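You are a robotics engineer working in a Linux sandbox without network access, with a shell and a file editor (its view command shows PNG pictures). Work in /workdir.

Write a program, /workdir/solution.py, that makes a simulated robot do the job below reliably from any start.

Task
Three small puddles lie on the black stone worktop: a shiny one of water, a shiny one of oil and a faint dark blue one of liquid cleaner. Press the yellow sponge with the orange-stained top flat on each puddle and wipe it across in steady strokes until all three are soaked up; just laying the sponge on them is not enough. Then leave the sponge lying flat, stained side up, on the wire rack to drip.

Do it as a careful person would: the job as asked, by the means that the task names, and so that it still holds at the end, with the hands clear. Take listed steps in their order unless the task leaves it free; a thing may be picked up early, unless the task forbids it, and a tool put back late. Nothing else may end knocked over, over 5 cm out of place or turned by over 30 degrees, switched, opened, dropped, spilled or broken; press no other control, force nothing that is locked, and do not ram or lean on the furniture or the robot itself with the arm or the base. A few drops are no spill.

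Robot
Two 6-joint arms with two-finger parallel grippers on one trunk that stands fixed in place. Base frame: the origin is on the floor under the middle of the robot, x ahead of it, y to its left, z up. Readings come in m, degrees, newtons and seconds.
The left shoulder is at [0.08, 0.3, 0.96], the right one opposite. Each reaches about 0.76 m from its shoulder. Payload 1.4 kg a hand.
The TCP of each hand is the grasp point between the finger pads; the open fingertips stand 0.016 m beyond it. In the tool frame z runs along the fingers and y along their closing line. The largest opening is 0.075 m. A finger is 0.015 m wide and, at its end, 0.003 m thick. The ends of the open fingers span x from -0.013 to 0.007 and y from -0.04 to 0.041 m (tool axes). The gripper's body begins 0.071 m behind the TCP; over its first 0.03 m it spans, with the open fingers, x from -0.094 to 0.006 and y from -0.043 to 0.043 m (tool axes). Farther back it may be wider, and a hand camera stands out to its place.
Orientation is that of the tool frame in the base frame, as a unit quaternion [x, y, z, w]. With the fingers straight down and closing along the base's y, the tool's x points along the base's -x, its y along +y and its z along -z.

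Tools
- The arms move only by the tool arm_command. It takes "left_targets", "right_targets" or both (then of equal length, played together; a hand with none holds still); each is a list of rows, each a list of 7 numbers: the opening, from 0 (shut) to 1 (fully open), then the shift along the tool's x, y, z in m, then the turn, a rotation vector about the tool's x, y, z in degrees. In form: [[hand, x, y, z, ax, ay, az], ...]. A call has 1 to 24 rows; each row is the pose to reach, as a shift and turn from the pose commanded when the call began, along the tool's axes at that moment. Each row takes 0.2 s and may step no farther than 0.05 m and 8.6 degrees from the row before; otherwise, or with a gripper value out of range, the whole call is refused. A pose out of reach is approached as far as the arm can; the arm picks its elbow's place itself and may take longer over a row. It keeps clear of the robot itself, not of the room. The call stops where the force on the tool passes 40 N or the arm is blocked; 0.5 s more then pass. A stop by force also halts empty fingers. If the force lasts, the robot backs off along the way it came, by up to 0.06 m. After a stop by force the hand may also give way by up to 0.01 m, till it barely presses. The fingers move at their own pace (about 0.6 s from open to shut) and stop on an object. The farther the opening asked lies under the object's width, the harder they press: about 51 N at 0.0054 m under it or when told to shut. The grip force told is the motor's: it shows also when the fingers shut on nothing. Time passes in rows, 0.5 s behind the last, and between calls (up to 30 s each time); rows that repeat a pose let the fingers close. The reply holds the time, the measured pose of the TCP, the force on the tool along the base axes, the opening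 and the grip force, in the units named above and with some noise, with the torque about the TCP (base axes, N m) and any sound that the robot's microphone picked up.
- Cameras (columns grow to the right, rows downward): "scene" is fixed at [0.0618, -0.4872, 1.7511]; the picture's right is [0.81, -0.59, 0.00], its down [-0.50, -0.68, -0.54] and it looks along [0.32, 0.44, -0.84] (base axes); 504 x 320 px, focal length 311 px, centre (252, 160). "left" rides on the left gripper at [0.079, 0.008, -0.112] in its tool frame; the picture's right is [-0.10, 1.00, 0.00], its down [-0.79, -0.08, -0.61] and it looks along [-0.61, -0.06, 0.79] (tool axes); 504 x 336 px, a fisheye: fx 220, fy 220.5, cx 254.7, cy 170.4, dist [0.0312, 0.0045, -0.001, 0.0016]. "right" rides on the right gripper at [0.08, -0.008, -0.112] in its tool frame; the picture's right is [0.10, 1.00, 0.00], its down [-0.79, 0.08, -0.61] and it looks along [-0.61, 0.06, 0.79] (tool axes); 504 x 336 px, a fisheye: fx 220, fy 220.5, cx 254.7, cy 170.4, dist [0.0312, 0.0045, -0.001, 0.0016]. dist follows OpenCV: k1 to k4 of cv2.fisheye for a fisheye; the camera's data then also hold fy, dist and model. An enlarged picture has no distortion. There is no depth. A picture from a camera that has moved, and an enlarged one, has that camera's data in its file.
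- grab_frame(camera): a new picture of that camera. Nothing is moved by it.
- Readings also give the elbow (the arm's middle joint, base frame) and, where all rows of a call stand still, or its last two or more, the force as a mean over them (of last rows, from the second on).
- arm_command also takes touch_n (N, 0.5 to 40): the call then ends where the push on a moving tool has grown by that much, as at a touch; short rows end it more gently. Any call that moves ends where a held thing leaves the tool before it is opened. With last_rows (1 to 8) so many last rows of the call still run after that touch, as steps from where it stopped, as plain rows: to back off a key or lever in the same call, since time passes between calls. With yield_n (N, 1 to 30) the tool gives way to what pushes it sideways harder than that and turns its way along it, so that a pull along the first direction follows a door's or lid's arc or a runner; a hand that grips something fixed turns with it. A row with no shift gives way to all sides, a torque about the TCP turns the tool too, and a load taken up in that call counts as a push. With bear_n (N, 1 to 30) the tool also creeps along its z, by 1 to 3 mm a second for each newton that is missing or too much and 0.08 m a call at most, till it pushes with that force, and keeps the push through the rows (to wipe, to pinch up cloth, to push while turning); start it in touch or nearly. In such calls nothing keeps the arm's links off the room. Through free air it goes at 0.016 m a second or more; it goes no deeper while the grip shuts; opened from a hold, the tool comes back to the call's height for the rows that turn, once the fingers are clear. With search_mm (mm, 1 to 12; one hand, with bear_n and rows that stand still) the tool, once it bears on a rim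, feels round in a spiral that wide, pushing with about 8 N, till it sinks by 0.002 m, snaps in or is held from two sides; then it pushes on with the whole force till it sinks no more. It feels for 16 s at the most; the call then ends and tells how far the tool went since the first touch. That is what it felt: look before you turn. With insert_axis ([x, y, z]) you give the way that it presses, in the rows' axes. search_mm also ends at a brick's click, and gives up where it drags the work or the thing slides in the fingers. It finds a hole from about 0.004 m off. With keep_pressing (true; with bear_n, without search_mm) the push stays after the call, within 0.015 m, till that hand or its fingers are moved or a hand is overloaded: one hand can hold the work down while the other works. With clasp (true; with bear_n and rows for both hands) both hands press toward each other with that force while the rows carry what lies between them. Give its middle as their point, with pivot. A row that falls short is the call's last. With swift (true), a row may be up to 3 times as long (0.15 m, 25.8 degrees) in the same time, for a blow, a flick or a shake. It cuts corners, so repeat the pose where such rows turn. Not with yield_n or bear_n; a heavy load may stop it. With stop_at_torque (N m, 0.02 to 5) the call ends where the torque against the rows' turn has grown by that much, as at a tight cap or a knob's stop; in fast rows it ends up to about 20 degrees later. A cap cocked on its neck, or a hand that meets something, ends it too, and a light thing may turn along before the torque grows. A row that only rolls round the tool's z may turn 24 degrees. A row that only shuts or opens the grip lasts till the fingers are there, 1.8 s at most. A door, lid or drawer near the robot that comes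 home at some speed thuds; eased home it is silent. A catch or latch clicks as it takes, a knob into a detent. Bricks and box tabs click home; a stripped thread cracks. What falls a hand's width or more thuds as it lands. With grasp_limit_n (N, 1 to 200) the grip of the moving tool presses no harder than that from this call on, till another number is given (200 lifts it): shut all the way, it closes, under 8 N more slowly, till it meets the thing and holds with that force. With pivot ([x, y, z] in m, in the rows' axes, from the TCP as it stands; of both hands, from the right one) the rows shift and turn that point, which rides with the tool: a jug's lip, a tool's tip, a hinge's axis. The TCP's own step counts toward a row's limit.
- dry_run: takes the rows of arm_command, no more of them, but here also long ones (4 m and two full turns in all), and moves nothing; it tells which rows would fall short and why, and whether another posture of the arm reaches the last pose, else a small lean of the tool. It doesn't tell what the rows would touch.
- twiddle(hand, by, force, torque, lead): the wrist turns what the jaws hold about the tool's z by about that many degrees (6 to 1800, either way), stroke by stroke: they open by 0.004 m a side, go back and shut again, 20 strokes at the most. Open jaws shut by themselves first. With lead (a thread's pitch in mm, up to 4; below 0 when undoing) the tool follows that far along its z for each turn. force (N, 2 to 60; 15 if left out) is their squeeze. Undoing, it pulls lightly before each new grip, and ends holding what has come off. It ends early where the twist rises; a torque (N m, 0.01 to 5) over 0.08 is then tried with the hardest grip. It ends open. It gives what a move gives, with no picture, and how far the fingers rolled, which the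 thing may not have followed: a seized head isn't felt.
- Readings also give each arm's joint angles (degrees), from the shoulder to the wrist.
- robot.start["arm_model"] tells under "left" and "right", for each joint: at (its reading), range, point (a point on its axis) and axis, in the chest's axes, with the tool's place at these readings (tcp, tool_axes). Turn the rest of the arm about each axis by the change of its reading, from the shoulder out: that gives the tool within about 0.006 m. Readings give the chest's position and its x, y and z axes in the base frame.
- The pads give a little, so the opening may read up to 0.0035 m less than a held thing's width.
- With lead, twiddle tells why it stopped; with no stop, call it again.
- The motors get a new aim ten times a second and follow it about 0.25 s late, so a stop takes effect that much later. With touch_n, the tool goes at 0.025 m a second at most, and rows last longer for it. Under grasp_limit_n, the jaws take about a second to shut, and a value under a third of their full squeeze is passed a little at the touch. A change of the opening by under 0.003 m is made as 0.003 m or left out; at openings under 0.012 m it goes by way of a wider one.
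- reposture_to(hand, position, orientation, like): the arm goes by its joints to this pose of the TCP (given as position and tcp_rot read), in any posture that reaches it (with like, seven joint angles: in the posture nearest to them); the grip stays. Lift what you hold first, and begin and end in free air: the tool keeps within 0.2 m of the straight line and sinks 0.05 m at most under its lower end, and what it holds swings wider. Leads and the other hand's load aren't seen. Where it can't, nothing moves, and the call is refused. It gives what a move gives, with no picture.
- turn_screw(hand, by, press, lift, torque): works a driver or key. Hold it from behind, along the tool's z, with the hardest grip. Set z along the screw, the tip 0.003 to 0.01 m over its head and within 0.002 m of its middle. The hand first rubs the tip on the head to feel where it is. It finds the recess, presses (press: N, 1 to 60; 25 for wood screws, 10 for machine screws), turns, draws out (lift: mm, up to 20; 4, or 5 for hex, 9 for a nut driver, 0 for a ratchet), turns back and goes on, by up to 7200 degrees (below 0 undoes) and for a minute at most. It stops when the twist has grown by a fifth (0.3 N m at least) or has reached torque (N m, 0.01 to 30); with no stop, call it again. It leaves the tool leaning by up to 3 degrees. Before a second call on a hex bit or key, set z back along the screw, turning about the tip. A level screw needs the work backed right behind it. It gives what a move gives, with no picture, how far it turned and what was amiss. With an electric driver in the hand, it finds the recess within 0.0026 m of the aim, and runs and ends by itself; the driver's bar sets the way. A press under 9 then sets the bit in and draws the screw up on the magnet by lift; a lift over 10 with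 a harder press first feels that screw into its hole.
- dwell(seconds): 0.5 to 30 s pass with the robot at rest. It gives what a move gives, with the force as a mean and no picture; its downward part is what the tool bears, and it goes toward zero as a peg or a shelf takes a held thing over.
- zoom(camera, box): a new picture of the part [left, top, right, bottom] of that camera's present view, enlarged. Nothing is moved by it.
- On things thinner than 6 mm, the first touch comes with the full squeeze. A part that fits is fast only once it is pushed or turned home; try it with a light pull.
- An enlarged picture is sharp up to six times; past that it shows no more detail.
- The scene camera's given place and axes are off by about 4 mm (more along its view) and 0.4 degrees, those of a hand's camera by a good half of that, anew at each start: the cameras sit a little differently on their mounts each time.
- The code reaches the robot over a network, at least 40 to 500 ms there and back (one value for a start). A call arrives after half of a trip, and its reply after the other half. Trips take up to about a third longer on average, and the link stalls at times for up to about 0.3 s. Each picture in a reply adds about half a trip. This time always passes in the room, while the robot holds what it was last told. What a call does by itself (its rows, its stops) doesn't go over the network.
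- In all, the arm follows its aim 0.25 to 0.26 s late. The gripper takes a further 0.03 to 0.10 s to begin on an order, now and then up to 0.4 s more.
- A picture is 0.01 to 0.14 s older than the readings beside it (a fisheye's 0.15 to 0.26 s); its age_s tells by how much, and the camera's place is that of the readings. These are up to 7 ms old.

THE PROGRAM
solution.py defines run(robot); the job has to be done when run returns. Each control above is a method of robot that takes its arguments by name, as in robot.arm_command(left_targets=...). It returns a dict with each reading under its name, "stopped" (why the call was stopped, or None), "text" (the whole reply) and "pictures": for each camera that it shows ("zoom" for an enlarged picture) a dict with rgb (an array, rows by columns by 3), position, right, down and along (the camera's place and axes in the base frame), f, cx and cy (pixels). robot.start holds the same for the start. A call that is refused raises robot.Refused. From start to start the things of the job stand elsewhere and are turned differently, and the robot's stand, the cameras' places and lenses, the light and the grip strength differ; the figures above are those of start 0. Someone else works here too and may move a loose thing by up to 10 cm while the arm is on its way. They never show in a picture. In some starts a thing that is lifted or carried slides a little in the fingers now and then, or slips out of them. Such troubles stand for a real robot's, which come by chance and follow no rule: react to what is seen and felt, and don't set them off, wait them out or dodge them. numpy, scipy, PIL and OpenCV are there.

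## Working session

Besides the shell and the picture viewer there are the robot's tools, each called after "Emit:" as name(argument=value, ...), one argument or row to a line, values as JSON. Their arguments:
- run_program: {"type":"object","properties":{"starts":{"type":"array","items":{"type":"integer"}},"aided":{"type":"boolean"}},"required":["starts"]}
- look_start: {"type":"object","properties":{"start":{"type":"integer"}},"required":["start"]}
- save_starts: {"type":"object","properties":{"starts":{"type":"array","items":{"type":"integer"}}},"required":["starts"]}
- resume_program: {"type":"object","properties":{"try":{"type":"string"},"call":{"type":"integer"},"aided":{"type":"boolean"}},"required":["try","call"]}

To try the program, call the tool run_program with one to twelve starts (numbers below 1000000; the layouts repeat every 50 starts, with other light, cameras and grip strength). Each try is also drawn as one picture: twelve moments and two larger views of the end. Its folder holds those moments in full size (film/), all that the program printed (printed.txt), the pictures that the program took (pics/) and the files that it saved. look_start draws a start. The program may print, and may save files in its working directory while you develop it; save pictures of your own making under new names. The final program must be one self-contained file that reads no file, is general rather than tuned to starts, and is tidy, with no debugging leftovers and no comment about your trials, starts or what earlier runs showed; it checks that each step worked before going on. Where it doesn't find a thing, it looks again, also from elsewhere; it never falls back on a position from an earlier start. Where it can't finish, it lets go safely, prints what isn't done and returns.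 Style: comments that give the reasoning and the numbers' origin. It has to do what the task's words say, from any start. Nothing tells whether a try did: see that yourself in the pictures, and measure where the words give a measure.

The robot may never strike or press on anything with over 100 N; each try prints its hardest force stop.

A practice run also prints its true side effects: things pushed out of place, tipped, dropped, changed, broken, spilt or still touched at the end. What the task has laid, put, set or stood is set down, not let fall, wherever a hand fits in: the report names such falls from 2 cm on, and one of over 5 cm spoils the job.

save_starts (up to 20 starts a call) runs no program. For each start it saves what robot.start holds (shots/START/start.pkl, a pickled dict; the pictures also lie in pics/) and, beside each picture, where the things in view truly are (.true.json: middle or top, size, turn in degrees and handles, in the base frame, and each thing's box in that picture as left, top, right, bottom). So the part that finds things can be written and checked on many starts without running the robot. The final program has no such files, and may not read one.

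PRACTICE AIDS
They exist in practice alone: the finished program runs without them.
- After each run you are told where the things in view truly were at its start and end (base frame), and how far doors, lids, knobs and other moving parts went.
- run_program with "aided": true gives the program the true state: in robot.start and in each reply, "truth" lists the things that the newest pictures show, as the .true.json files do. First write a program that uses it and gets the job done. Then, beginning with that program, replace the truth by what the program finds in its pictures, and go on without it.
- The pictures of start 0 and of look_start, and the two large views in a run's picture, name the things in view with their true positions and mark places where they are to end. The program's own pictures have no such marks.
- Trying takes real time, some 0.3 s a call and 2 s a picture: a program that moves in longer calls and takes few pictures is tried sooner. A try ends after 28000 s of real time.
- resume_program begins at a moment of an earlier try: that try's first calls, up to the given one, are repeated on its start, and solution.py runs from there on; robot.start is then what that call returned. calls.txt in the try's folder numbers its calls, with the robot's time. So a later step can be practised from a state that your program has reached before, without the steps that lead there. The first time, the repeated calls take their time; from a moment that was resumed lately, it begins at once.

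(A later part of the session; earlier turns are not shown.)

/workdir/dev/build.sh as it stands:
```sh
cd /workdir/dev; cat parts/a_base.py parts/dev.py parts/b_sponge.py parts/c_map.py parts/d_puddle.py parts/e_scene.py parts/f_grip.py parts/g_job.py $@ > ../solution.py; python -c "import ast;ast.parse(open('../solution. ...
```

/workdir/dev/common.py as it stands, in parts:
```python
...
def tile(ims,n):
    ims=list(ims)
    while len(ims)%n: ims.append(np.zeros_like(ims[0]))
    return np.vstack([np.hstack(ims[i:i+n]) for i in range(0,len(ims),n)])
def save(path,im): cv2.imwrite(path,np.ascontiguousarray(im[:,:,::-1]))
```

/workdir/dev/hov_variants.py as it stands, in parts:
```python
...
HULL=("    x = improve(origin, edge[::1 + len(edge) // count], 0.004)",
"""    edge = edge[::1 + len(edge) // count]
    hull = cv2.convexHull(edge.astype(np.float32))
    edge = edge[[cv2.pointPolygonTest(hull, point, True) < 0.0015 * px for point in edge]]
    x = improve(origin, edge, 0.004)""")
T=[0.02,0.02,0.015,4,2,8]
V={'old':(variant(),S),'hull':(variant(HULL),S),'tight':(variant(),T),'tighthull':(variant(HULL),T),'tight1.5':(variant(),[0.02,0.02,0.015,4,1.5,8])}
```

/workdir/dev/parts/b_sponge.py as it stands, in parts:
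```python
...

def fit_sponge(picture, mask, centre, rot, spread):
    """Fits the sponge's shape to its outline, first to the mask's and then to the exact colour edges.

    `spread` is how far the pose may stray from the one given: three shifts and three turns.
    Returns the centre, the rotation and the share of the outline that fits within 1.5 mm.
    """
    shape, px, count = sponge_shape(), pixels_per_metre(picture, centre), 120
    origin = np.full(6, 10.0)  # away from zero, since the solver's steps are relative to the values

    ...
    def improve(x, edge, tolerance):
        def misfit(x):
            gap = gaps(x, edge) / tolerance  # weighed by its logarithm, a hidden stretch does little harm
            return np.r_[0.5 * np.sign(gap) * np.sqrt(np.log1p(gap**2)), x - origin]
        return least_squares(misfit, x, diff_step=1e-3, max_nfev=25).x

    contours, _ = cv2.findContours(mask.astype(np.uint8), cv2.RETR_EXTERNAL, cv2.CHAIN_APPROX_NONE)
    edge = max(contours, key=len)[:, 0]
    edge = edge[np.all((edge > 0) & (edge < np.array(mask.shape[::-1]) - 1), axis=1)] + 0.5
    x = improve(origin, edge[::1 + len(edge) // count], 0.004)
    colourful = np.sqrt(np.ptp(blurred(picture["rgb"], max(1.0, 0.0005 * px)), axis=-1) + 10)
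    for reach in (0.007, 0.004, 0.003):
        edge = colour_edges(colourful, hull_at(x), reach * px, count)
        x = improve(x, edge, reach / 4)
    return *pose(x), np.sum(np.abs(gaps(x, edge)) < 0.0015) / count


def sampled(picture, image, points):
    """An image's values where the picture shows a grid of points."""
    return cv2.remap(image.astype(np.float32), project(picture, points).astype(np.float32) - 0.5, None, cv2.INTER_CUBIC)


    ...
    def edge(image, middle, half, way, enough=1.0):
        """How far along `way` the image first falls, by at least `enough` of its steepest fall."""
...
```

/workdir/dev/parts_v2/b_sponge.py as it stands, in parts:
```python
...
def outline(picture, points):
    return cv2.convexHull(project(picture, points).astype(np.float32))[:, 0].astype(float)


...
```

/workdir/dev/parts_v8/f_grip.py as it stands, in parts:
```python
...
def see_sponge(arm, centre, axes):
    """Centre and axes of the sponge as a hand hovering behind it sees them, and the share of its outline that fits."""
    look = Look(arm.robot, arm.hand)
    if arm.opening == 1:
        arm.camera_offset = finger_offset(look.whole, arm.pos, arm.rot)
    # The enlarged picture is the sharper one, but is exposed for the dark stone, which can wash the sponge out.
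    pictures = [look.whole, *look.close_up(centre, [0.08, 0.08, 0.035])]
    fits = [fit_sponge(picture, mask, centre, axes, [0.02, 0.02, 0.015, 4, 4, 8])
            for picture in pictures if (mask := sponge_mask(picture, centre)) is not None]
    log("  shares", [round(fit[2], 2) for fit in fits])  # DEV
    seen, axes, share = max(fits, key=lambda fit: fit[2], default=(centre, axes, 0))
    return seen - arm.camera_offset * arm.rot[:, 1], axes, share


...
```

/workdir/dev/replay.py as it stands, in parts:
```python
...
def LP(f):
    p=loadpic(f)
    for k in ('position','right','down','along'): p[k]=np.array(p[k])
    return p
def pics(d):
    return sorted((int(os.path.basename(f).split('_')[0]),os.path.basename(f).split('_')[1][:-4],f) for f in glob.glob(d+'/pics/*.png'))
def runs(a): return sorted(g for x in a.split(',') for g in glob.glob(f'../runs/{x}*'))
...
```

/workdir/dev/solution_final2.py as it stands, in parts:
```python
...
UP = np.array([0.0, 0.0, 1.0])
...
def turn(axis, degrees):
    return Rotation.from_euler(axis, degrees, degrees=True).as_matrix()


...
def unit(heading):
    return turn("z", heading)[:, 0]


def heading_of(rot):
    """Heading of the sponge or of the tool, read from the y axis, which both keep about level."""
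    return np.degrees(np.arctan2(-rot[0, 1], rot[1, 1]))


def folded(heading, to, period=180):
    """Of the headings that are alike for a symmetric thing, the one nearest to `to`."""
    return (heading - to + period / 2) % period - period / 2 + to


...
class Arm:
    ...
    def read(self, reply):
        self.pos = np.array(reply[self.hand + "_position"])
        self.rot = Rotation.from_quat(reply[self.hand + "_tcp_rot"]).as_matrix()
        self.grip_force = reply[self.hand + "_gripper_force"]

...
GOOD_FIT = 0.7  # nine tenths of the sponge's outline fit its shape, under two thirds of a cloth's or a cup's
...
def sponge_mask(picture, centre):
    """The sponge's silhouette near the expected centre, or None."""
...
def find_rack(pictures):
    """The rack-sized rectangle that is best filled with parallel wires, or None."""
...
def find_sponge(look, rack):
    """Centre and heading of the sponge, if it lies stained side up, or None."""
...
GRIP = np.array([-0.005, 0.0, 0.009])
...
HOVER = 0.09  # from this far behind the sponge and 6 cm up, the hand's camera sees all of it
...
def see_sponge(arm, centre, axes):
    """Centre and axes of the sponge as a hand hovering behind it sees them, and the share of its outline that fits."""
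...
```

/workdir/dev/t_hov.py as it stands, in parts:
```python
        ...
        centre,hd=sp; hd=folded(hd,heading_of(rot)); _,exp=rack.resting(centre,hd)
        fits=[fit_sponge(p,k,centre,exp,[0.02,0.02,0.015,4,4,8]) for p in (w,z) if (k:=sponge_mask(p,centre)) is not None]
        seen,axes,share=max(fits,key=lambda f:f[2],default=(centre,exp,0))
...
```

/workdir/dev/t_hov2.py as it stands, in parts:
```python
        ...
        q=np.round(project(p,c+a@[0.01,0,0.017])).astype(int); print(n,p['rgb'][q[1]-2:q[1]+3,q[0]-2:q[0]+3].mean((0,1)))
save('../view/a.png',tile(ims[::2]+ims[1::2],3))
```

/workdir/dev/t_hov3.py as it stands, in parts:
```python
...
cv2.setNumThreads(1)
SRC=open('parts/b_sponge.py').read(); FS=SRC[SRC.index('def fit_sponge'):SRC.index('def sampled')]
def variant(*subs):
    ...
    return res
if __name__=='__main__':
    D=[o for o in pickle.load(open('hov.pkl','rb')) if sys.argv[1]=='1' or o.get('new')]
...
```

```bash
cd /workdir/dev; cp parts/b_sponge.py /tmp/b_old.py; python - <<'E'
p='parts/b_sponge.py'
s=open(p).read()
old='''    x = improve(origin, edge[::1 + len(edge) // count], 0.004)
'''
new='''    edge = edge[::1 + len(edge) // count]
    # A sheen on the top leaves the mask ragged. The sponge is convex, so bays of over 1.5 mm aren't its outline.
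    hull = cv2.convexHull(edge.astype(np.float32))
    x = improve(origin, edge[[cv2.pointPolygonTest(hull, point, True) < 0.0015 * px for point in edge]], 0.004)
'''
assert old in s
open(p,'w').write(s.replace(old,new))
p='parts/f_grip.py'
s=open(p).read()
old='''    fits = [fit_sponge(picture, mask, centre, axes, [0.02, 0.02, 0.015, 4, 4, 8])
'''
new='''    spread = [0.02, 0.02, 0.015, 4, 2, 8]  # pitch is held tightest, as only the top's pale far edge tells it
    fits = [fit_sponge(picture, mask, centre, axes, spread)
'''
assert old in s
open(p,'w').write(s.replace(old,new))
E
cat > t_scn.py <<'E'
# old against new fit_sponge in every recorded survey
from replay import *
from multiprocessing import Pool
cv2.setNumThreads(1)
S=open('/tmp/b_old.py').read(); g=dict(globals()); exec(S[S.index('def fit_sponge'):S.index('def sampled')],g); FS={'old':g['fit_sponge'],'new':fit_sponge}
def work(d):
    global fit_sponge
    P=[p for p in pics(d) if p[0]>0]; code=''.join({'zoom':'z','scene':'s'}.get(p[1],'h') for p in P); out=[]; rack=None
    for m in re.finditer(r's(z{6,9})',code):
        Z=[LP(p[2]) for p in P[m.start(1):m.end(1)]]; whole=LP(P[m.start()][2])
        fm=np.median([z['f'] for z in Z[:5]]); tiles=Z[:5]+[z for z in Z[5:6] if len(Z)>6]; close=Z[len(tiles):]
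        rack=rack or find_rack(tiles); r={}
        for k in FS:
            best=[]
            def fs(*a,k=k): x=FS[k](*a); best.append(x[2]); return x
            import replay; replay.fit_sponge=fs
            class L:
                def __init__(s): s.whole=whole; s.z=list(close)
                def close_up(s,c,h): return [s.z.pop(0)] if s.z else []
            r[k]=replay.find_sponge(L(),rack),best[4::5]
        out.append((P[m.start()][2],r))
    return out
if __name__=='__main__':
    with Pool(2) as pool: R=sum(pool.map(work,runs(sys.argv[1]),1),[])
    E=[]
    for f,r in R:
        (a,sa),(b,sb)=r['old'],r['new']
        if a is None or b is None: print(f,a,b,np.round(sa,2),np.round(sb,2)); continue
        e=np.linalg.norm(a[0]-b[0]),abs(folded(a[1]-b[1],0)); E.append((*e,sa[0],sb[0],max(sa[1:],default=0),max(sb[1:],default=0)))
        if e[0]>0.002 or e[1]>2 or sb[0]<0.8: print(f,np.round(e,4),np.round(sa,2),np.round(sb,2))
    print(len(E)); print(np.percentile(E,[0,1,5,50,95,99,100],axis=0).round(4).T)
E
export OMP_NUM_THREADS=1 OPENBLAS_NUM_THREADS=1; time python t_scn.py 049,059,060,061,062; python t_hov.py 062_start623
```

```text
../runs/049_start400/pics/004_scene.png None None [] []
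../runs/049_start400/pics/023_scene.png None None [] []
../runs/049_start400/pics/068_scene.png None None [] []
../runs/049_start400/pics/324_scene.png None None [] []
../runs/049_start400/pics/341_scene.png None None [] []
../runs/049_start400/pics/359_scene.png None None [] []
../runs/049_start400/pics/431_scene.png None None [0.45] [0.45]
../runs/049_start401/pics/335_scene.png None None [] []
../runs/049_start401/pics/350_scene.png None None [] []
../runs/049_start401/pics/399_scene.png None None [] []
../runs/049_start401/pics/465_scene.png None None [0.54] [0.54]
../runs/049_start403/pics/007_scene.png None None [] []
../runs/049_start403/pics/025_scene.png None None [] []
../runs/049_start403/pics/079_scene.png None None [] []
../runs/049_start403/pics/127_scene.png None None [] []
../runs/049_start406/pics/347_scene.png None None [] []
../runs/049_start406/pics/362_scene.png None None [] []
../runs/049_start406/pics/429_scene.png [0.     0.0688] [0.79] [0.78]
../runs/049_start407/pics/004_scene.png None None [] []
../runs/049_start407/pics/023_scene.png None None [] []
../runs/049_start407/pics/302_scene.png None None [] []
../runs/049_start407/pics/319_scene.png None None [] []
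../runs/049_start407/pics/385_scene.png None None [] []
../runs/049_start412/pics/004_scene.png None None [] []
../runs/049_start412/pics/022_scene.png None None [] []
../runs/049_start412/pics/041_scene.png None None [] []
../runs/049_start412/pics/329_scene.png None None [] []
../runs/049_start412/pics/354_scene.png None None [] []
../runs/049_start412/pics/440_scene.png None None [0.23] [0.23]
../runs/049_start417/pics/004_scene.png None None [] []
../runs/049_start417/pics/023_scene.png None None [] []
../runs/049_start417/pics/053_scene.png None None [] []
../runs/049_start417/pics/100_scene.png None None [] []
../runs/049_start417/pics/357_scene.png None None [] []
../runs/049_start417/pics/374_scene.png None None [] []
../runs/049_start417/pics/423_scene.png None None [] []
../runs/049_start417/pics/490_scene.png None None [] []
../runs/049_start419/pics/347_scene.png None None [] []
../runs/049_start419/pics/364_scene.png None None [] []
../runs/049_start419/pics/413_scene.png None None [] []
../runs/049_start428/pics/004_scene.png None None [0.22] [0.22]
../runs/049_start428/pics/022_scene.png None None [] []
../runs/049_start428/pics/053_scene.png None None [] []
../runs/049_start428/pics/361_scene.png None None [] []
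../runs/049_start428/pics/377_scene.png None None [] []
../runs/049_start428/pics/449_scene.png None None [] []
../runs/049_start438/pics/004_scene.png None None [] []
../runs/049_start438/pics/023_scene.png None None [] []
../runs/049_start438/pics/066_scene.png None None [] []
../runs/049_start438/pics/356_scene.png None None [] []
../runs/049_start438/pics/373_scene.png None None [] []
../runs/049_start438/pics/424_scene.png None None [] []
../runs/049_start438/pics/494_scene.png None None [0.67] [0.67]
../runs/049_start445/pics/073_scene.png None None [0.48] [0.48]
../runs/049_start445/pics/352_scene.png None None [] []
../runs/049_start445/pics/373_scene.png None None [] []
../runs/049_start445/pics/424_scene.png None None [] []
../runs/049_start448/pics/006_scene.png None None [0.35] [0.35]
../runs/049_start448/pics/024_scene.png None None [0.35] [0.35]
../runs/049_start448/pics/073_scene.png None None [0.22] [0.22]
../runs/049_start448/pics/361_scene.png None None [] []
../runs/049_start448/pics/377_scene.png None None [] []
../runs/049_start448/pics/427_scene.png None None [] []
../runs/059_start403/pics/007_scene.png None None [] []
../runs/059_start403/pics/025_scene.png None None [] []
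../runs/059_start403/pics/074_scene.png None None [] []
../runs/059_start403/pics/321_scene.png None None [] []
../runs/059_start403/pics/337_scene.png None None [] []
../runs/059_start403/pics/412_scene.png None None [] []
../runs/059_start412/pics/004_scene.png None None [] []
../runs/059_start412/pics/022_scene.png None None [] []
../runs/059_start412/pics/041_scene.png None None [] []
../runs/059_start412/pics/312_scene.png None None [] []
../runs/059_start412/pics/337_scene.png None None [] []
../runs/059_start412/pics/420_scene.png None None [0.25] [0.25]
../runs/059_start450/pics/004_scene.png None None [] []
../runs/059_start450/pics/023_scene.png None None [] []
../runs/059_start450/pics/043_scene.png None None [] []
../runs/059_start450/pics/304_scene.png None None [] []
../runs/059_start450/pics/321_scene.png None None [] []
../runs/059_start450/pics/392_scene.png None None [] []
../runs/059_start451/pics/004_scene.png None None [] []
../runs/059_start451/pics/022_scene.png None None [] []
../runs/059_start451/pics/041_scene.png None None [] []
../runs/059_start451/pics/330_scene.png None None [] []
../runs/059_start451/pics/346_scene.png None None [] []
../runs/059_start451/pics/391_scene.png None None [] []
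../runs/059_start451/pics/455_scene.png None None [] []
../runs/059_start456/pics/004_scene.png None None [] []
../runs/059_start456/pics/023_scene.png None None [] []
../runs/059_start456/pics/052_scene.png None None [] []
../runs/059_start456/pics/327_scene.png None None [] []
../runs/059_start456/pics/344_scene.png None None [] []
../runs/059_start456/pics/420_scene.png None None [] []
../runs/059_start457/pics/004_scene.png None None [] []
../runs/059_start457/pics/023_scene.png None None [] []
../runs/059_start457/pics/347_scene.png None None [] []
../runs/059_start457/pics/364_scene.png None None [] []
../runs/059_start457/pics/437_scene.png None None [] []
../runs/059_start467/pics/004_scene.png None None [] []
../runs/059_start467/pics/029_scene.png None None [] []
../runs/059_start467/pics/058_scene.png None None [] []
../runs/059_start467/pics/111_scene.png None None [] []
../runs/059_start467/pics/358_scene.png None None [] []
../runs/059_start467/pics/380_scene.png None None [] []
../runs/059_start467/pics/429_scene.png None None [] []
../runs/059_start467/pics/499_scene.png None None [] []
../runs/059_start469/pics/007_scene.png None None [] []
../runs/059_start469/pics/038_scene.png None None [] []
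../runs/059_start469/pics/088_scene.png None None [] []
../runs/059_start469/pics/354_scene.png None None [] []
../runs/059_start469/pics/389_scene.png None None [] []
../runs/059_start469/pics/443_scene.png None None [] []
../runs/059_start469/pics/499_scene.png [0.     0.2461] [0.74] [0.75]
../runs/059_start478/pics/004_scene.png None None [] []
../runs/059_start478/pics/022_scene.png None None [] []
../runs/059_start478/pics/049_scene.png None None [] []
../runs/059_start478/pics/359_scene.png None None [] []
../runs/059_start478/pics/375_scene.png None None [] []
../runs/059_start478/pics/452_scene.png None None [0.32] [0.32]
../runs/059_start488/pics/004_scene.png None None [] []
../runs/059_start488/pics/021_scene.png None None [] []
../runs/059_start488/pics/049_scene.png None None [] []
../runs/059_start488/pics/100_scene.png None None [] []
../runs/059_start488/pics/118_scene.png None None [] []
../runs/059_start488/pics/361_scene.png None None [] []
../runs/059_start488/pics/376_scene.png None None [] []
../runs/059_start488/pics/423_scene.png None None [] []
../runs/059_start488/pics/488_scene.png None None [0.39] [0.39]
../runs/059_start495/pics/007_scene.png None None [] []
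../runs/059_start495/pics/025_scene.png None None [] []
../runs/059_start495/pics/076_scene.png None None [] []
../runs/059_start495/pics/345_scene.png None None [] []
../runs/059_start495/pics/361_scene.png None None [] []
../runs/059_start495/pics/407_scene.png None None [] []
../runs/059_start495/pics/476_scene.png None None [0.22] [0.3]
../runs/059_start498/pics/007_scene.png None None [] []
../runs/059_start498/pics/025_scene.png None None [] []
../runs/059_start498/pics/074_scene.png None None [] []
../runs/059_start498/pics/356_scene.png None None [] []
../runs/059_start498/pics/372_scene.png None None [] []
../runs/059_start498/pics/418_scene.png None None [] []
../runs/059_start498/pics/482_scene.png None None [0.39] [0.39]
../runs/060_start509/pics/004_scene.png [0.     0.0753] [0.53 0.98] [0.53 0.98]
../runs/060_start509/pics/021_scene.png [0.     0.0056] [0.52 0.98] [0.45 0.98]
../runs/060_start509/pics/288_scene.png [0.     0.0022] [0.53 0.96] [0.5  0.96]
../runs/060_start509/pics/303_scene.png [0.     0.0174] [0.57 0.96] [0.57 0.96]
../runs/060_start509/pics/353_scene.png [0.     0.0046] [0.52 0.95] [0.55 0.95]
../runs/060_start509/pics/369_scene.png [0.     0.0054] [0.5  0.95] [0.49 0.95]
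../runs/060_start515/pics/317_scene.png None None [] []
../runs/060_start515/pics/339_scene.png None None [] []
../runs/060_start520/pics/411_scene.png [0.     0.0416] [0.39 0.96] [0.54 0.96]
../runs/060_start520/pics/427_scene.png [0.     0.0222] [0.48 0.96] [0.52 0.96]
../runs/060_start520/pics/485_scene.png [0.     0.0071] [0.37 0.97] [0.54 0.96]
../runs/060_start520/pics/545_scene.png [0.     0.0325] [0.44 0.91] [0.6  0.91]
../runs/060_start536/pics/004_scene.png [0.     0.0124] [0.53 1.   0.52] [0.56 1.   0.52]
../runs/060_start536/pics/022_scene.png [0.     0.0268] [0.57 1.   0.54] [0.52 1.   0.56]
../runs/060_start536/pics/421_scene.png [0.     0.0077] [0.54 0.98 0.57] [0.49 0.97 0.57]
../runs/061_start606/pics/391_scene.png [0.     0.0203] [0.52 0.99 0.5 ] [0.48 0.99 0.48]
../runs/062_start615/pics/329_scene.png None None [0.34] [0.34]
../runs/062_start615/pics/357_scene.png None None [0.34] [0.34]
../runs/062_start619/pics/348_scene.png None None [0.7] [0.7]
../runs/062_start619/pics/371_scene.png None None [0.7] [0.7]
253
[[0.000e+00 0.000e+00 0.000e+00 0.000e+00 0.000e+00 0.000e+00 0.000e+00]
 [1.000e-04 4.000e-04 1.600e-03 1.270e-02 4.460e-02 7.190e-02 2.461e-01]
 [3.667e-01 4.633e-01 5.750e-01 9.833e-01 1.000e+00 1.000e+00 1.000e+00]
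 [4.500e-01 4.917e-01 5.867e-01 9.833e-01 1.000e+00 1.000e+00 1.000e+00]
 [0.000e+00 0.000e+00 0.000e+00 5.250e-01 9.750e-01 1.000e+00 1.000e+00]
 [0.000e+00 0.000e+00 0.000e+00 5.083e-01 9.750e-01 1.000e+00 1.000e+00]]
623 33 right [ 0.5962 -0.0337  0.917 ] -1.1 [np.float64(0.92), np.float64(0.98)] raw [-0.0089 -0.0119  0.0062] turn [ 0.   0.3 -0.4] drift [-0.0085 -0.0113  0.0068]
623 311 right [ 0.5315 -0.2662  0.917 ] -0.2 [np.float64(0.96), np.float64(0.95)] raw [-0.0089 -0.0175  0.0023] turn [-0.5  0.8 -0.1] drift [-0.0079 -0.0168  0.0034]
623 356 left [ 0.4733 -0.1694  0.917 ] -45.0 [np.float64(0.96), np.float64(0.98)] raw [-0.0115 -0.0223  0.0185] turn [-2.2 -1.1  1.8] drift [-0.0135 -0.0218  0.0157]
623 372 left [ 0.4733 -0.1694  0.917 ] -45.0 [np.float64(0.98), np.float64(0.98)] raw [-0.0116 -0.0225  0.0189] turn [-2.  -1.1  1.8] drift [-0.0139 -0.0224  0.016 ]
623 388 left [ 0.4733 -0.1694  0.917 ] -45.0 [np.float64(0.96), np.float64(0.98)] raw [-0.0119 -0.0224  0.019 ] turn [-2.2 -1.   1.7] drift [-0.0138 -0.022   0.0162]
623 404 left [ 0.4733 -0.1694  0.917 ] -45.0 [np.float64(0.96), np.float64(0.98)] raw [-0.0113 -0.0228  0.0188] turn [-2.1 -1.1  1.8] drift [-0.0135 -0.0224  0.0158]
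real	3m35.173s
user	6m33.904s
sys	0m15.942s
```

```bash
cd /workdir/dev; cat > t_v.py <<'E'
from replay import *
ims=[]
for d,n in (('062_start615',329),('062_start619',348),('060_start515',317)):
    P=[p for p in pics(runs(d)[0]) if n<=p[0]<n+10]; k=1
    while P[k][1]=='zoom': k+=1
    for p in (P[0],P[k-2],P[k-1]):
        v=cv2.resize(LP(p[2])['rgb'],(504,330)); cv2.putText(v,d[-3:]+' '+str(p[:2]),(3,14),0,0.5,(255,255,0),1); ims.append(v)
save('../view/a.png',tile(ims,3))
E
python t_v.py
```

```text
Traceback (most recent call last):
  File "/workdir/dev/t_v.py", line 5, in <module>
    while P[k][1]=='zoom': k+=1
          ~^^^
IndexError: list index out of range
```

View /workdir/view/a.png

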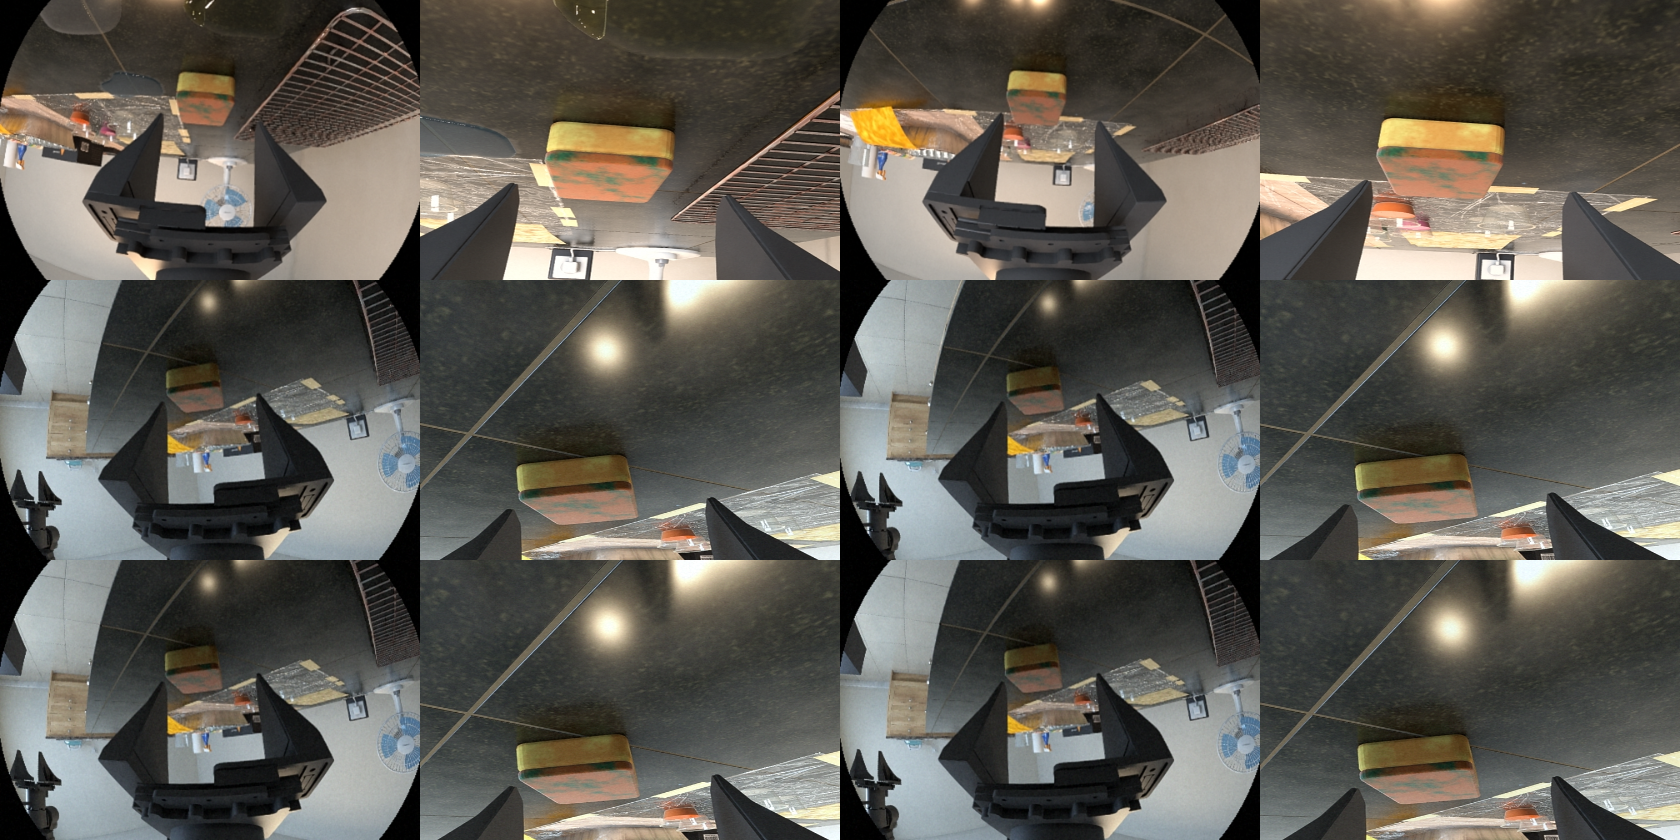

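```bash
cd /workdir/dev; sed -i 's/n+10\]/n+25]/' t_v.py; python t_v.py
```

```text
(no output)
```

View /workdir/view/a.png

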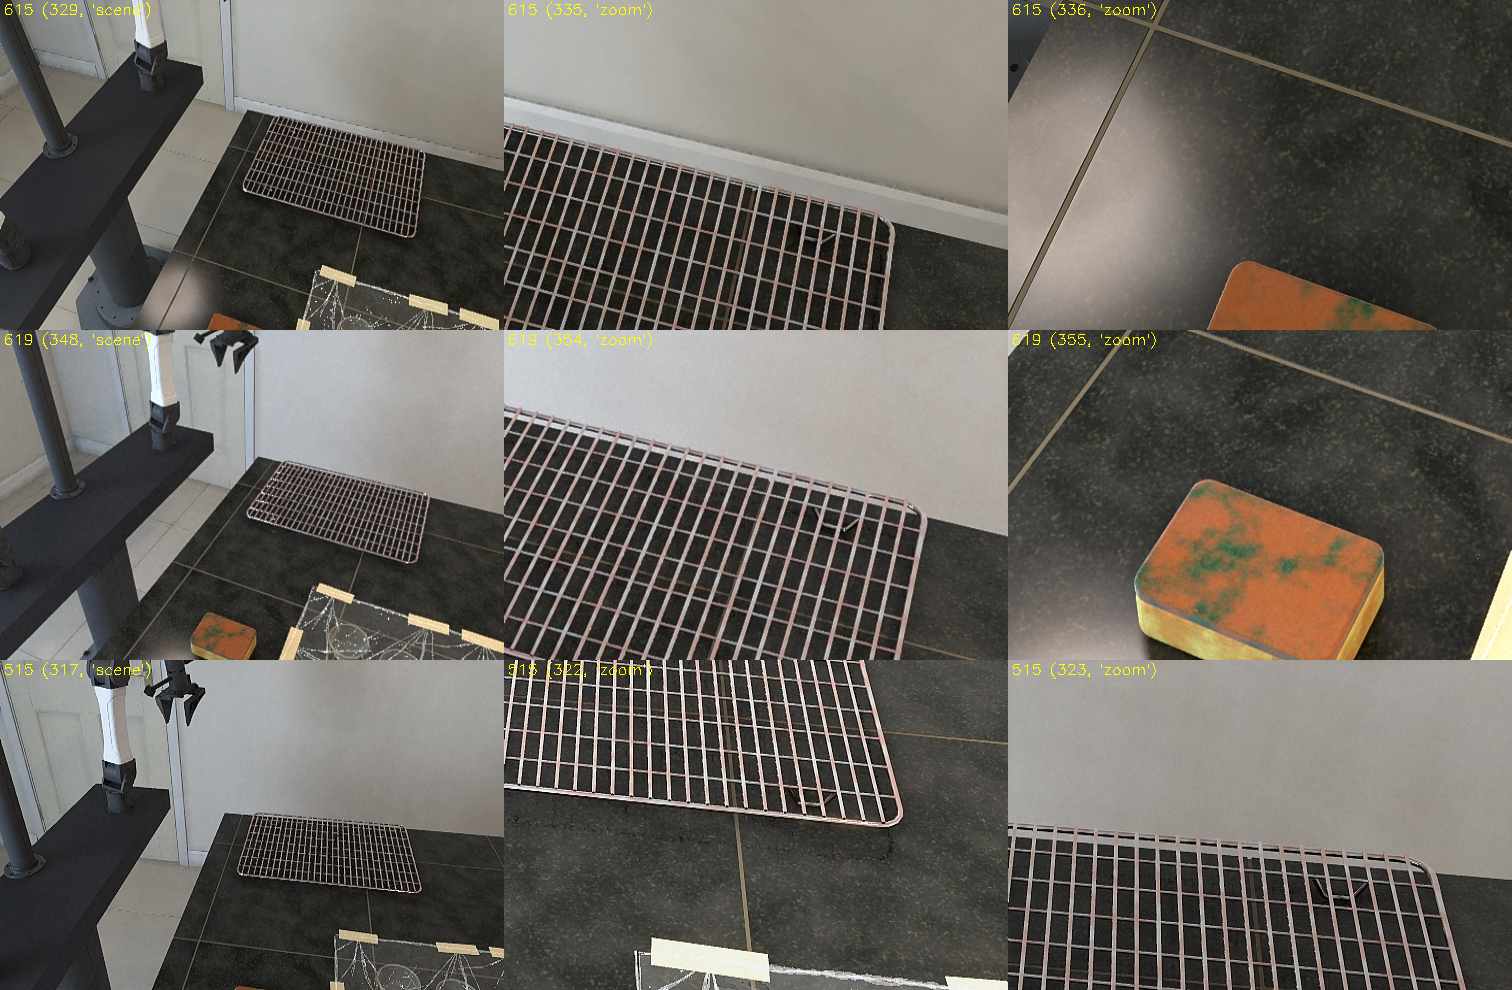

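```bash
cd /workdir/dev; cat t_rel.py | head -40; grep -l CLINGS ../runs/*/log.txt; grep -h -B3 CLINGS ../runs/05*/log.txt | cut -c1-200
```

```text
import re,glob,sys,numpy as np
rows=[]
for f in sorted(glob.glob('../runs/*/log.txt')):
    n=int(f.split('/')[2][:3])
    if not int(sys.argv[1])<=n<=int(sys.argv[2]): continue
    L=open(f).read().splitlines()
    P=lambda l:(np.array(eval(re.search(r'p=(\[.*?\])',l)[1])),float(re.search(r'hd=(\S+)',l)[1]),float(re.search(r' w=(\S+)',l)[1]),l.split()[0])
    for i,l in enumerate(L):
        if l.startswith(('set down','towing')):
            Q=[P(x) for x in L[i+1:i+16] if ' t=' in x and 'p=' in x]
            k=next((j for j,q in enumerate(Q) if q[2]>0.07),None)
            if not k or k+1>=len(Q): continue
            h=np.radians(Q[k][1]); side=np.array([-np.sin(h),np.cos(h),0]); base=np.array([0.06,0.3 if Q[k][3]=='l' else -0.3]); b=np.degrees(np.arctan2(*(Q[k][0][:2]-base)[::-1]))
            rows.append((l[:3]=='set',b-Q[k][1],1000*(Q[k][0]-Q[k-1][0])@side,1000*(Q[k+1][0]-Q[k-1][0])@side,1000*(Q[k+1][0]-Q[k][0])[2]))
R=np.array(rows); print(len(R))
for lo,hi in ((-90,-15),(-15,-5),(-5,5),(5,15),(15,25),(25,90)):
    m=(R[:,1]>lo)&(R[:,1]<=hi)
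    if m.any(): print(lo,hi,m.sum(),'open %.1f+-%.1f  risen %.1f+-%.1f max %.1f  rise %.0f'%(R[m,2].mean(),R[m,2].std(),R[m,3].mean(),R[m,3].std(),np.abs(R[m,3]).max(),R[m,4].mean()))
../runs/049_start400/log.txt
../runs/049_start401/log.txt
../runs/049_start403/log.txt
../runs/049_start406/log.txt
../runs/049_start407/log.txt
../runs/049_start412/log.txt
../runs/049_start417/log.txt
../runs/049_start419/log.txt
../runs/049_start428/log.txt
../runs/049_start438/log.txt
../runs/049_start445/log.txt
../runs/049_start448/log.txt
../runs/058_start348/log.txt
  r t=390.3 p=[0.492, 0.011, 0.974] off=[1, 2, -14] rot=[-1, 1, 0] tilt=41 hd=4 F=[5.6, 4.4, 2.1] w=0.075 gf=0.1
released True ([0.502, 0.022, 0.93], 7.7, 0.958)
  shares [np.float64(0.43), np.float64(0.48)]
CLINGS
```

```bash
cd /workdir/dev; cat > t_cl3.py <<'E'
from replay import *
S=open('/tmp/b_old.py').read(); g=dict(globals()); exec(S[S.index('def fit_sponge'):S.index('def sampled')],g)
def tool(p,s):
    M=np.array([[-0.10*s,1.0,0.0],[-0.79,-0.08*s,-0.61],[-0.61,-0.06*s,0.79]]).T
    u,_,vt=np.linalg.svd(np.c_[p['right'],p['down'],p['along']]@M.T); R=u@vt
    return p['position']-R@[0.079,0.008*s,-0.112],R
ims=[]
for d in runs('054,055,056,057,058'):
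    P=[p for p in pics(d) if p[0]>0]; code=''.join({'zoom':'z','scene':'s'}.get(p[1],'h') for p in P)
    for m in re.finditer(r'hz(?!z)',code):
        w,z=LP(P[m.start()][2]),LP(P[m.start()+1][2]); pos,rot=tool(w,1 if P[m.start()][1]=='left' else -1); hd=heading_of(rot); a=turn('z',hd)
        out=[]
        for dz in (0.045,0.055,0.065):
            c=pos+HOVER*unit(hd)-dz*UP-a@GRIP
            out.append([round(float(max([fs(p,k,c,a,sp)[2] for p in (w,z) if (k:=sponge_mask(p,c)) is not None],default=0)),2) for fs,sp in ((g['fit_sponge'],[0.02,0.02,0.015,4,4,8]),(fit_sponge,[0.02,0.02,0.015,4,2,8]))])
        print(P[m.start()][2],out); v=cv2.resize(w['rgb'],(420,280)); cv2.putText(v,d[8:11]+' '+str(P[m.start()][0])+str(out[1]),(3,14),0,0.5,(255,255,0),1); ims.append(v)
save('../view/a.png',tile(ims[-12:],4))
E
python t_cl3.py; grep -n "" ../runs/058_start348/log.txt | tail -22 | cut -c1-150
```

```text
../runs/054_start348/pics/350_right.png [[0.91, 0.97], [0.88, 0.97], [0.88, 0.97]]
../runs/055_start348/pics/349_right.png [[0.84, 0.98], [0.87, 0.98], [0.86, 0.98]]
../runs/056_start307/pics/137_right.png [[0.93, 0.93], [0.93, 0.93], [0.9, 0.93]]
../runs/057_start307/pics/137_right.png [[0.99, 0.98], [0.99, 0.99], [0.99, 0.99]]
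../runs/058_start348/pics/349_right.png [[0.5, 0.48], [0.51, 0.6], [0.5, 0.52]]
1:  r t=390.3 p=[0.492, 0.011, 0.974] off=[1, 2, -14] rot=[-1, 1, 0] tilt=41 hd=4 F=[5.6, 4.4, 2.1] w=0.075 gf=0.1
2:released True ([0.502, 0.022, 0.93], 7.7, 0.958)
3:  shares [np.float64(0.43), np.float64(0.48)]
4:CLINGS
5:  r t=394.0 p=[0.492, 0.012, 0.934] off=[1, 3, -9] rot=[0, 1, 0] tilt=41 hd=4 F=[3.3, 2.6, 1.0] w=0.075 gf=0.1
6:  r t=395.0 p=[0.492, 0.012, 0.929] off=[1, 3, -8] rot=[0, 1, 0] tilt=41 hd=4 F=[3.3, 3.0, 0.5] w=0.075 gf=0.2
7:  r t=397.6 p=[0.492, 0.012, 0.975] off=[1, 3, -14] rot=[-1, 1, 0] tilt=41 hd=4 F=[2.0, 0.5, -1.8] w=0.075 gf=0.0
8:  r t=400.0 p=[0.403, 0.008, 0.99] off=[2, 5, -8] rot=[0, 0, 0] tilt=42 hd=4 F=[2.8, 3.5, 1.6] w=0.075 gf=0.1
9:  r t=406.4 p=[0.226, -0.517, 1.037] off=[1, 4, -3] rot=[0, 0, 0] tilt=12 hd=-53 F=[3.4, -1.1, 2.2] w=0.075 gf=0.0
10:  r t=407.8 p=[0.155, -0.558, 1.036] off=[0, 6, -4] rot=[0, 0, 0] tilt=12 hd=-70 F=[-1.3, 5.2, -4.0] w=0.075 gf=0.0
```

View /workdir/view/a.png

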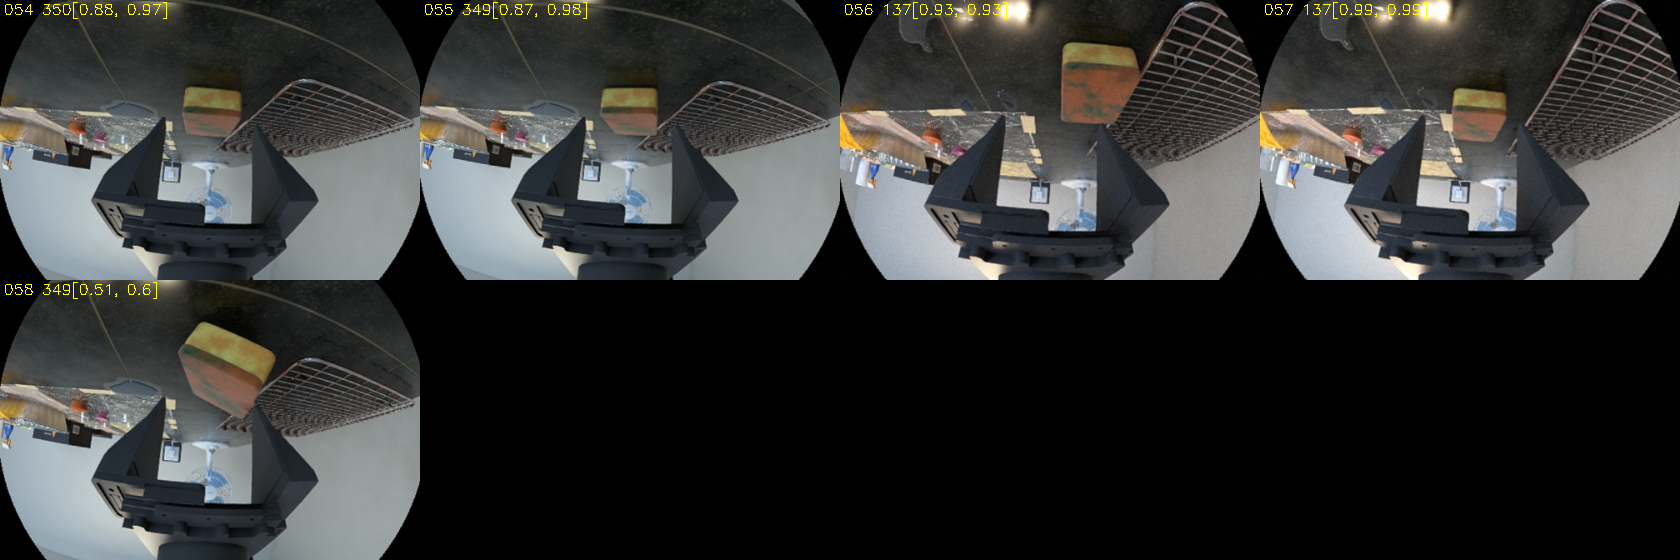

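```bash
cd /workdir/dev; ls parts; grep -n "GOOD_FIT" parts/*.py; grep -n "def release" -A75 parts/*.py | cut -d- -f2- | head -130
```

```text
a_base.py
b_sponge.py
c_map.py
d_puddle.py
dev.py
e_scene.py
f_grip.py
g_job.py
parts/b_sponge.py:5:GOOD_FIT = 0.7  # nine tenths of the sponge's outline fit its shape, under two thirds of a cloth's or a cup's
parts/e_scene.py:52:    best, sponge = GOOD_FIT, None
parts/g_job.py:58:    if share < GOOD_FIT or drift[2] < -0.015:  # going by such a fit could run the hand into the worktop
parts/f_grip.py:56:def release(arm):
57-    """Lets go of the sponge and looks whether it stays behind; if not, brings it down from where it hangs."""
58-    held = arm.grip_force >= HOLDING
59-    arm.set_opening(OPENING)
60-    low, axes = arm.pos, turn("z", heading_of(arm.rot))
61-    withdraw(arm)
62-    log("released", held, truth_now(arm.robot))  # DEV
63-    # Even with wires behind it, two thirds of a lying sponge's outline fit; of a hanging one's, under half do.
64-    if held and see_sponge(arm, low - axes @ GRIP, axes)[2] < 0.6:
65-        log("CLINGS")  # DEV
66-        arm.hold_height(low[2], tries=2)
67-        withdraw(arm)
68-
69-
70-class Grip:
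71-    """The sponge in a hand.
72-
73-    The arm's readings are off by millimetres and degrees, and so is the scene camera. The pose read
74-    at the grip, with the sponge at a place known from that camera, ties the two together.
75-    """
76-
77-    def __init__(self, arm, scene, centre, heading):
78-        self.arm, self.scene = arm, scene
79-        self.place = centre, heading
80-        self.shift = arm.pos - centre - turn("z", heading) @ GRIP
81-        self.rot = scene.rack.resting(centre, heading)[1].T @ arm.aim_rot
82-        self.first_seen = self.last_seen = self.axes = None
83-        # How far the soft joints leave the tool behind its aim (shift, turn) under the drag of a stroke
84-        # towards the robot and of one to the right. These are first guesses; each stroke measures it anew.
85-        self.give = [(np.array([0.028, 0.008, 0]), np.array([2, -7, -1])),
86-                     (np.array([0.016, 0.022, 0]), np.array([3, -5, 2]))]
87-
88-    def close(self, seen, axes):
89-        """Shuts the fingers and notes, in the tool's axes, how the sponge sits in them."""
90-        arm = self.arm
91-        arm.set_opening(GRIP_WIDTH)
92-        log("gripped", arm.width, arm.grip_force, self.shift)  # DEV
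93-        if not arm.holds():
94-            raise Setback("the fingers shut on nothing")
95-        self.first_seen = self.last_seen = arm.rot.T @ (see_end(arm, seen, axes) - arm.pos)
96-        self.axes = arm.rot.T @ axes
97-
98-    def pose(self, centre, heading):
99-        """The tool's pose that has the sponge level at this place."""
100-        return centre + turn("z", heading) @ GRIP + self.shift, turn("z", heading) @ self.rot
101-
102-    def check(self):
103-        """Looks whether the sponge has slid in the fingers; returns how much lower than usual it hangs."""
104-        arm = self.arm
105-        if not arm.holds():
106-            raise Setback("the sponge slipped out")
107-        self.last_seen = arm.rot.T @ (see_end(arm, arm.pos + arm.rot @ self.last_seen, arm.rot @ self.axes) - arm.pos)
108-        slid = self.axes.T @ (self.last_seen - self.first_seen)
109-        log("slid", slid, STRENGTH[-3:])  # DEV
110-        if np.linalg.norm(slid) > 0.02:  # by then the fingers hold only its rim
111-            raise Setback("the sponge slid in the fingers")
112-        return max(0, -slid[2] - DROOP)
113-
114-    def carry(self, poses, **options):
115-        """Foam that relaxes in the fingers can read as a lost load too; the grip and the camera tell which it is."""
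116-        for _ in range(3):
117-            if self.arm.follow(poses, **options) and self.arm.grip_force >= HOLDING:
118-                return
119-            log("flicker")  # DEV
120-            self.check()
121-            poses = poses[-1:]
122-        raise Setback("the sponge keeps slipping")
123-
124-    def carry_to(self, centre, heading):
125-        """Carries the sponge in stages, short ones near the light rack, with height and grip checked for each."""
126-        origin, old_heading = self.place
127-
128-        def stages(length):
129-            shares = np.linspace(0, 1, 2 + int(np.linalg.norm(centre - origin) / length))
130-            return [(origin + (centre - origin) * k, old_heading + (heading - old_heading) * k) for k in shares]
131-
```

```bash
cd /workdir/dev; python - <<'EOF'
p='parts/f_grip.py'
s=open(p).read()
old='''    # Even with wires behind it, two thirds of a lying sponge's outline fit; of a hanging one's, under half do.
    if held and see_sponge(arm, low - axes @ GRIP, axes)[2] < 0.6:
'''
new='''    # A sponge that hangs on a finger fits the lying shape badly; a false alarm costs only one more dip of the hand.
    if held and see_sponge(arm, low - axes @ GRIP, axes)[2] < GOOD_FIT:
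'''
assert old in s
open(p,'w').write(s.replace(old,new))
EOF
sh final.sh; awk 'length>120' ../solution.py | wc -l; wc -l ../solution.py; diff solution_final2.py ../solution.py; cp ../solution.py solution_final3.py; python -c "import ast;ast.parse(open('/workdir/solution.py').read())"
```

```text
1353 ../solution.py
0
1353 ../solution.py
360c360,363
<     x = improve(origin, edge[::1 + len(edge) // count], 0.004)
---
>     edge = edge[::1 + len(edge) // count]
>     # A sheen on the top leaves the mask ragged. The sponge is convex, so bays of over 1.5 mm aren't its outline.
>     hull = cv2.convexHull(edge.astype(np.float32))
>     x = improve(origin, edge[[cv2.pointPolygonTest(hull, point, True) < 0.0015 * px for point in edge]], 0.004)
842c845,846
<     fits = [fit_sponge(picture, mask, centre, axes, [0.02, 0.02, 0.015, 4, 4, 8])
---
>     spread = [0.02, 0.02, 0.015, 4, 2, 8]  # pitch is held tightest, as only the top's pale far edge tells it
>     fits = [fit_sponge(picture, mask, centre, axes, spread)
864,865c868,869
<     # Even with wires behind it, two thirds of a lying sponge's outline fit; of a hanging one's, under half do.
<     if held and see_sponge(arm, low - axes @ GRIP, axes)[2] < 0.6:
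---
>     # A sponge that hangs on a finger fits the lying shape badly; a false alarm costs only one more dip of the hand.
>     if held and see_sponge(arm, low - axes @ GRIP, axes)[2] < GOOD_FIT:
```

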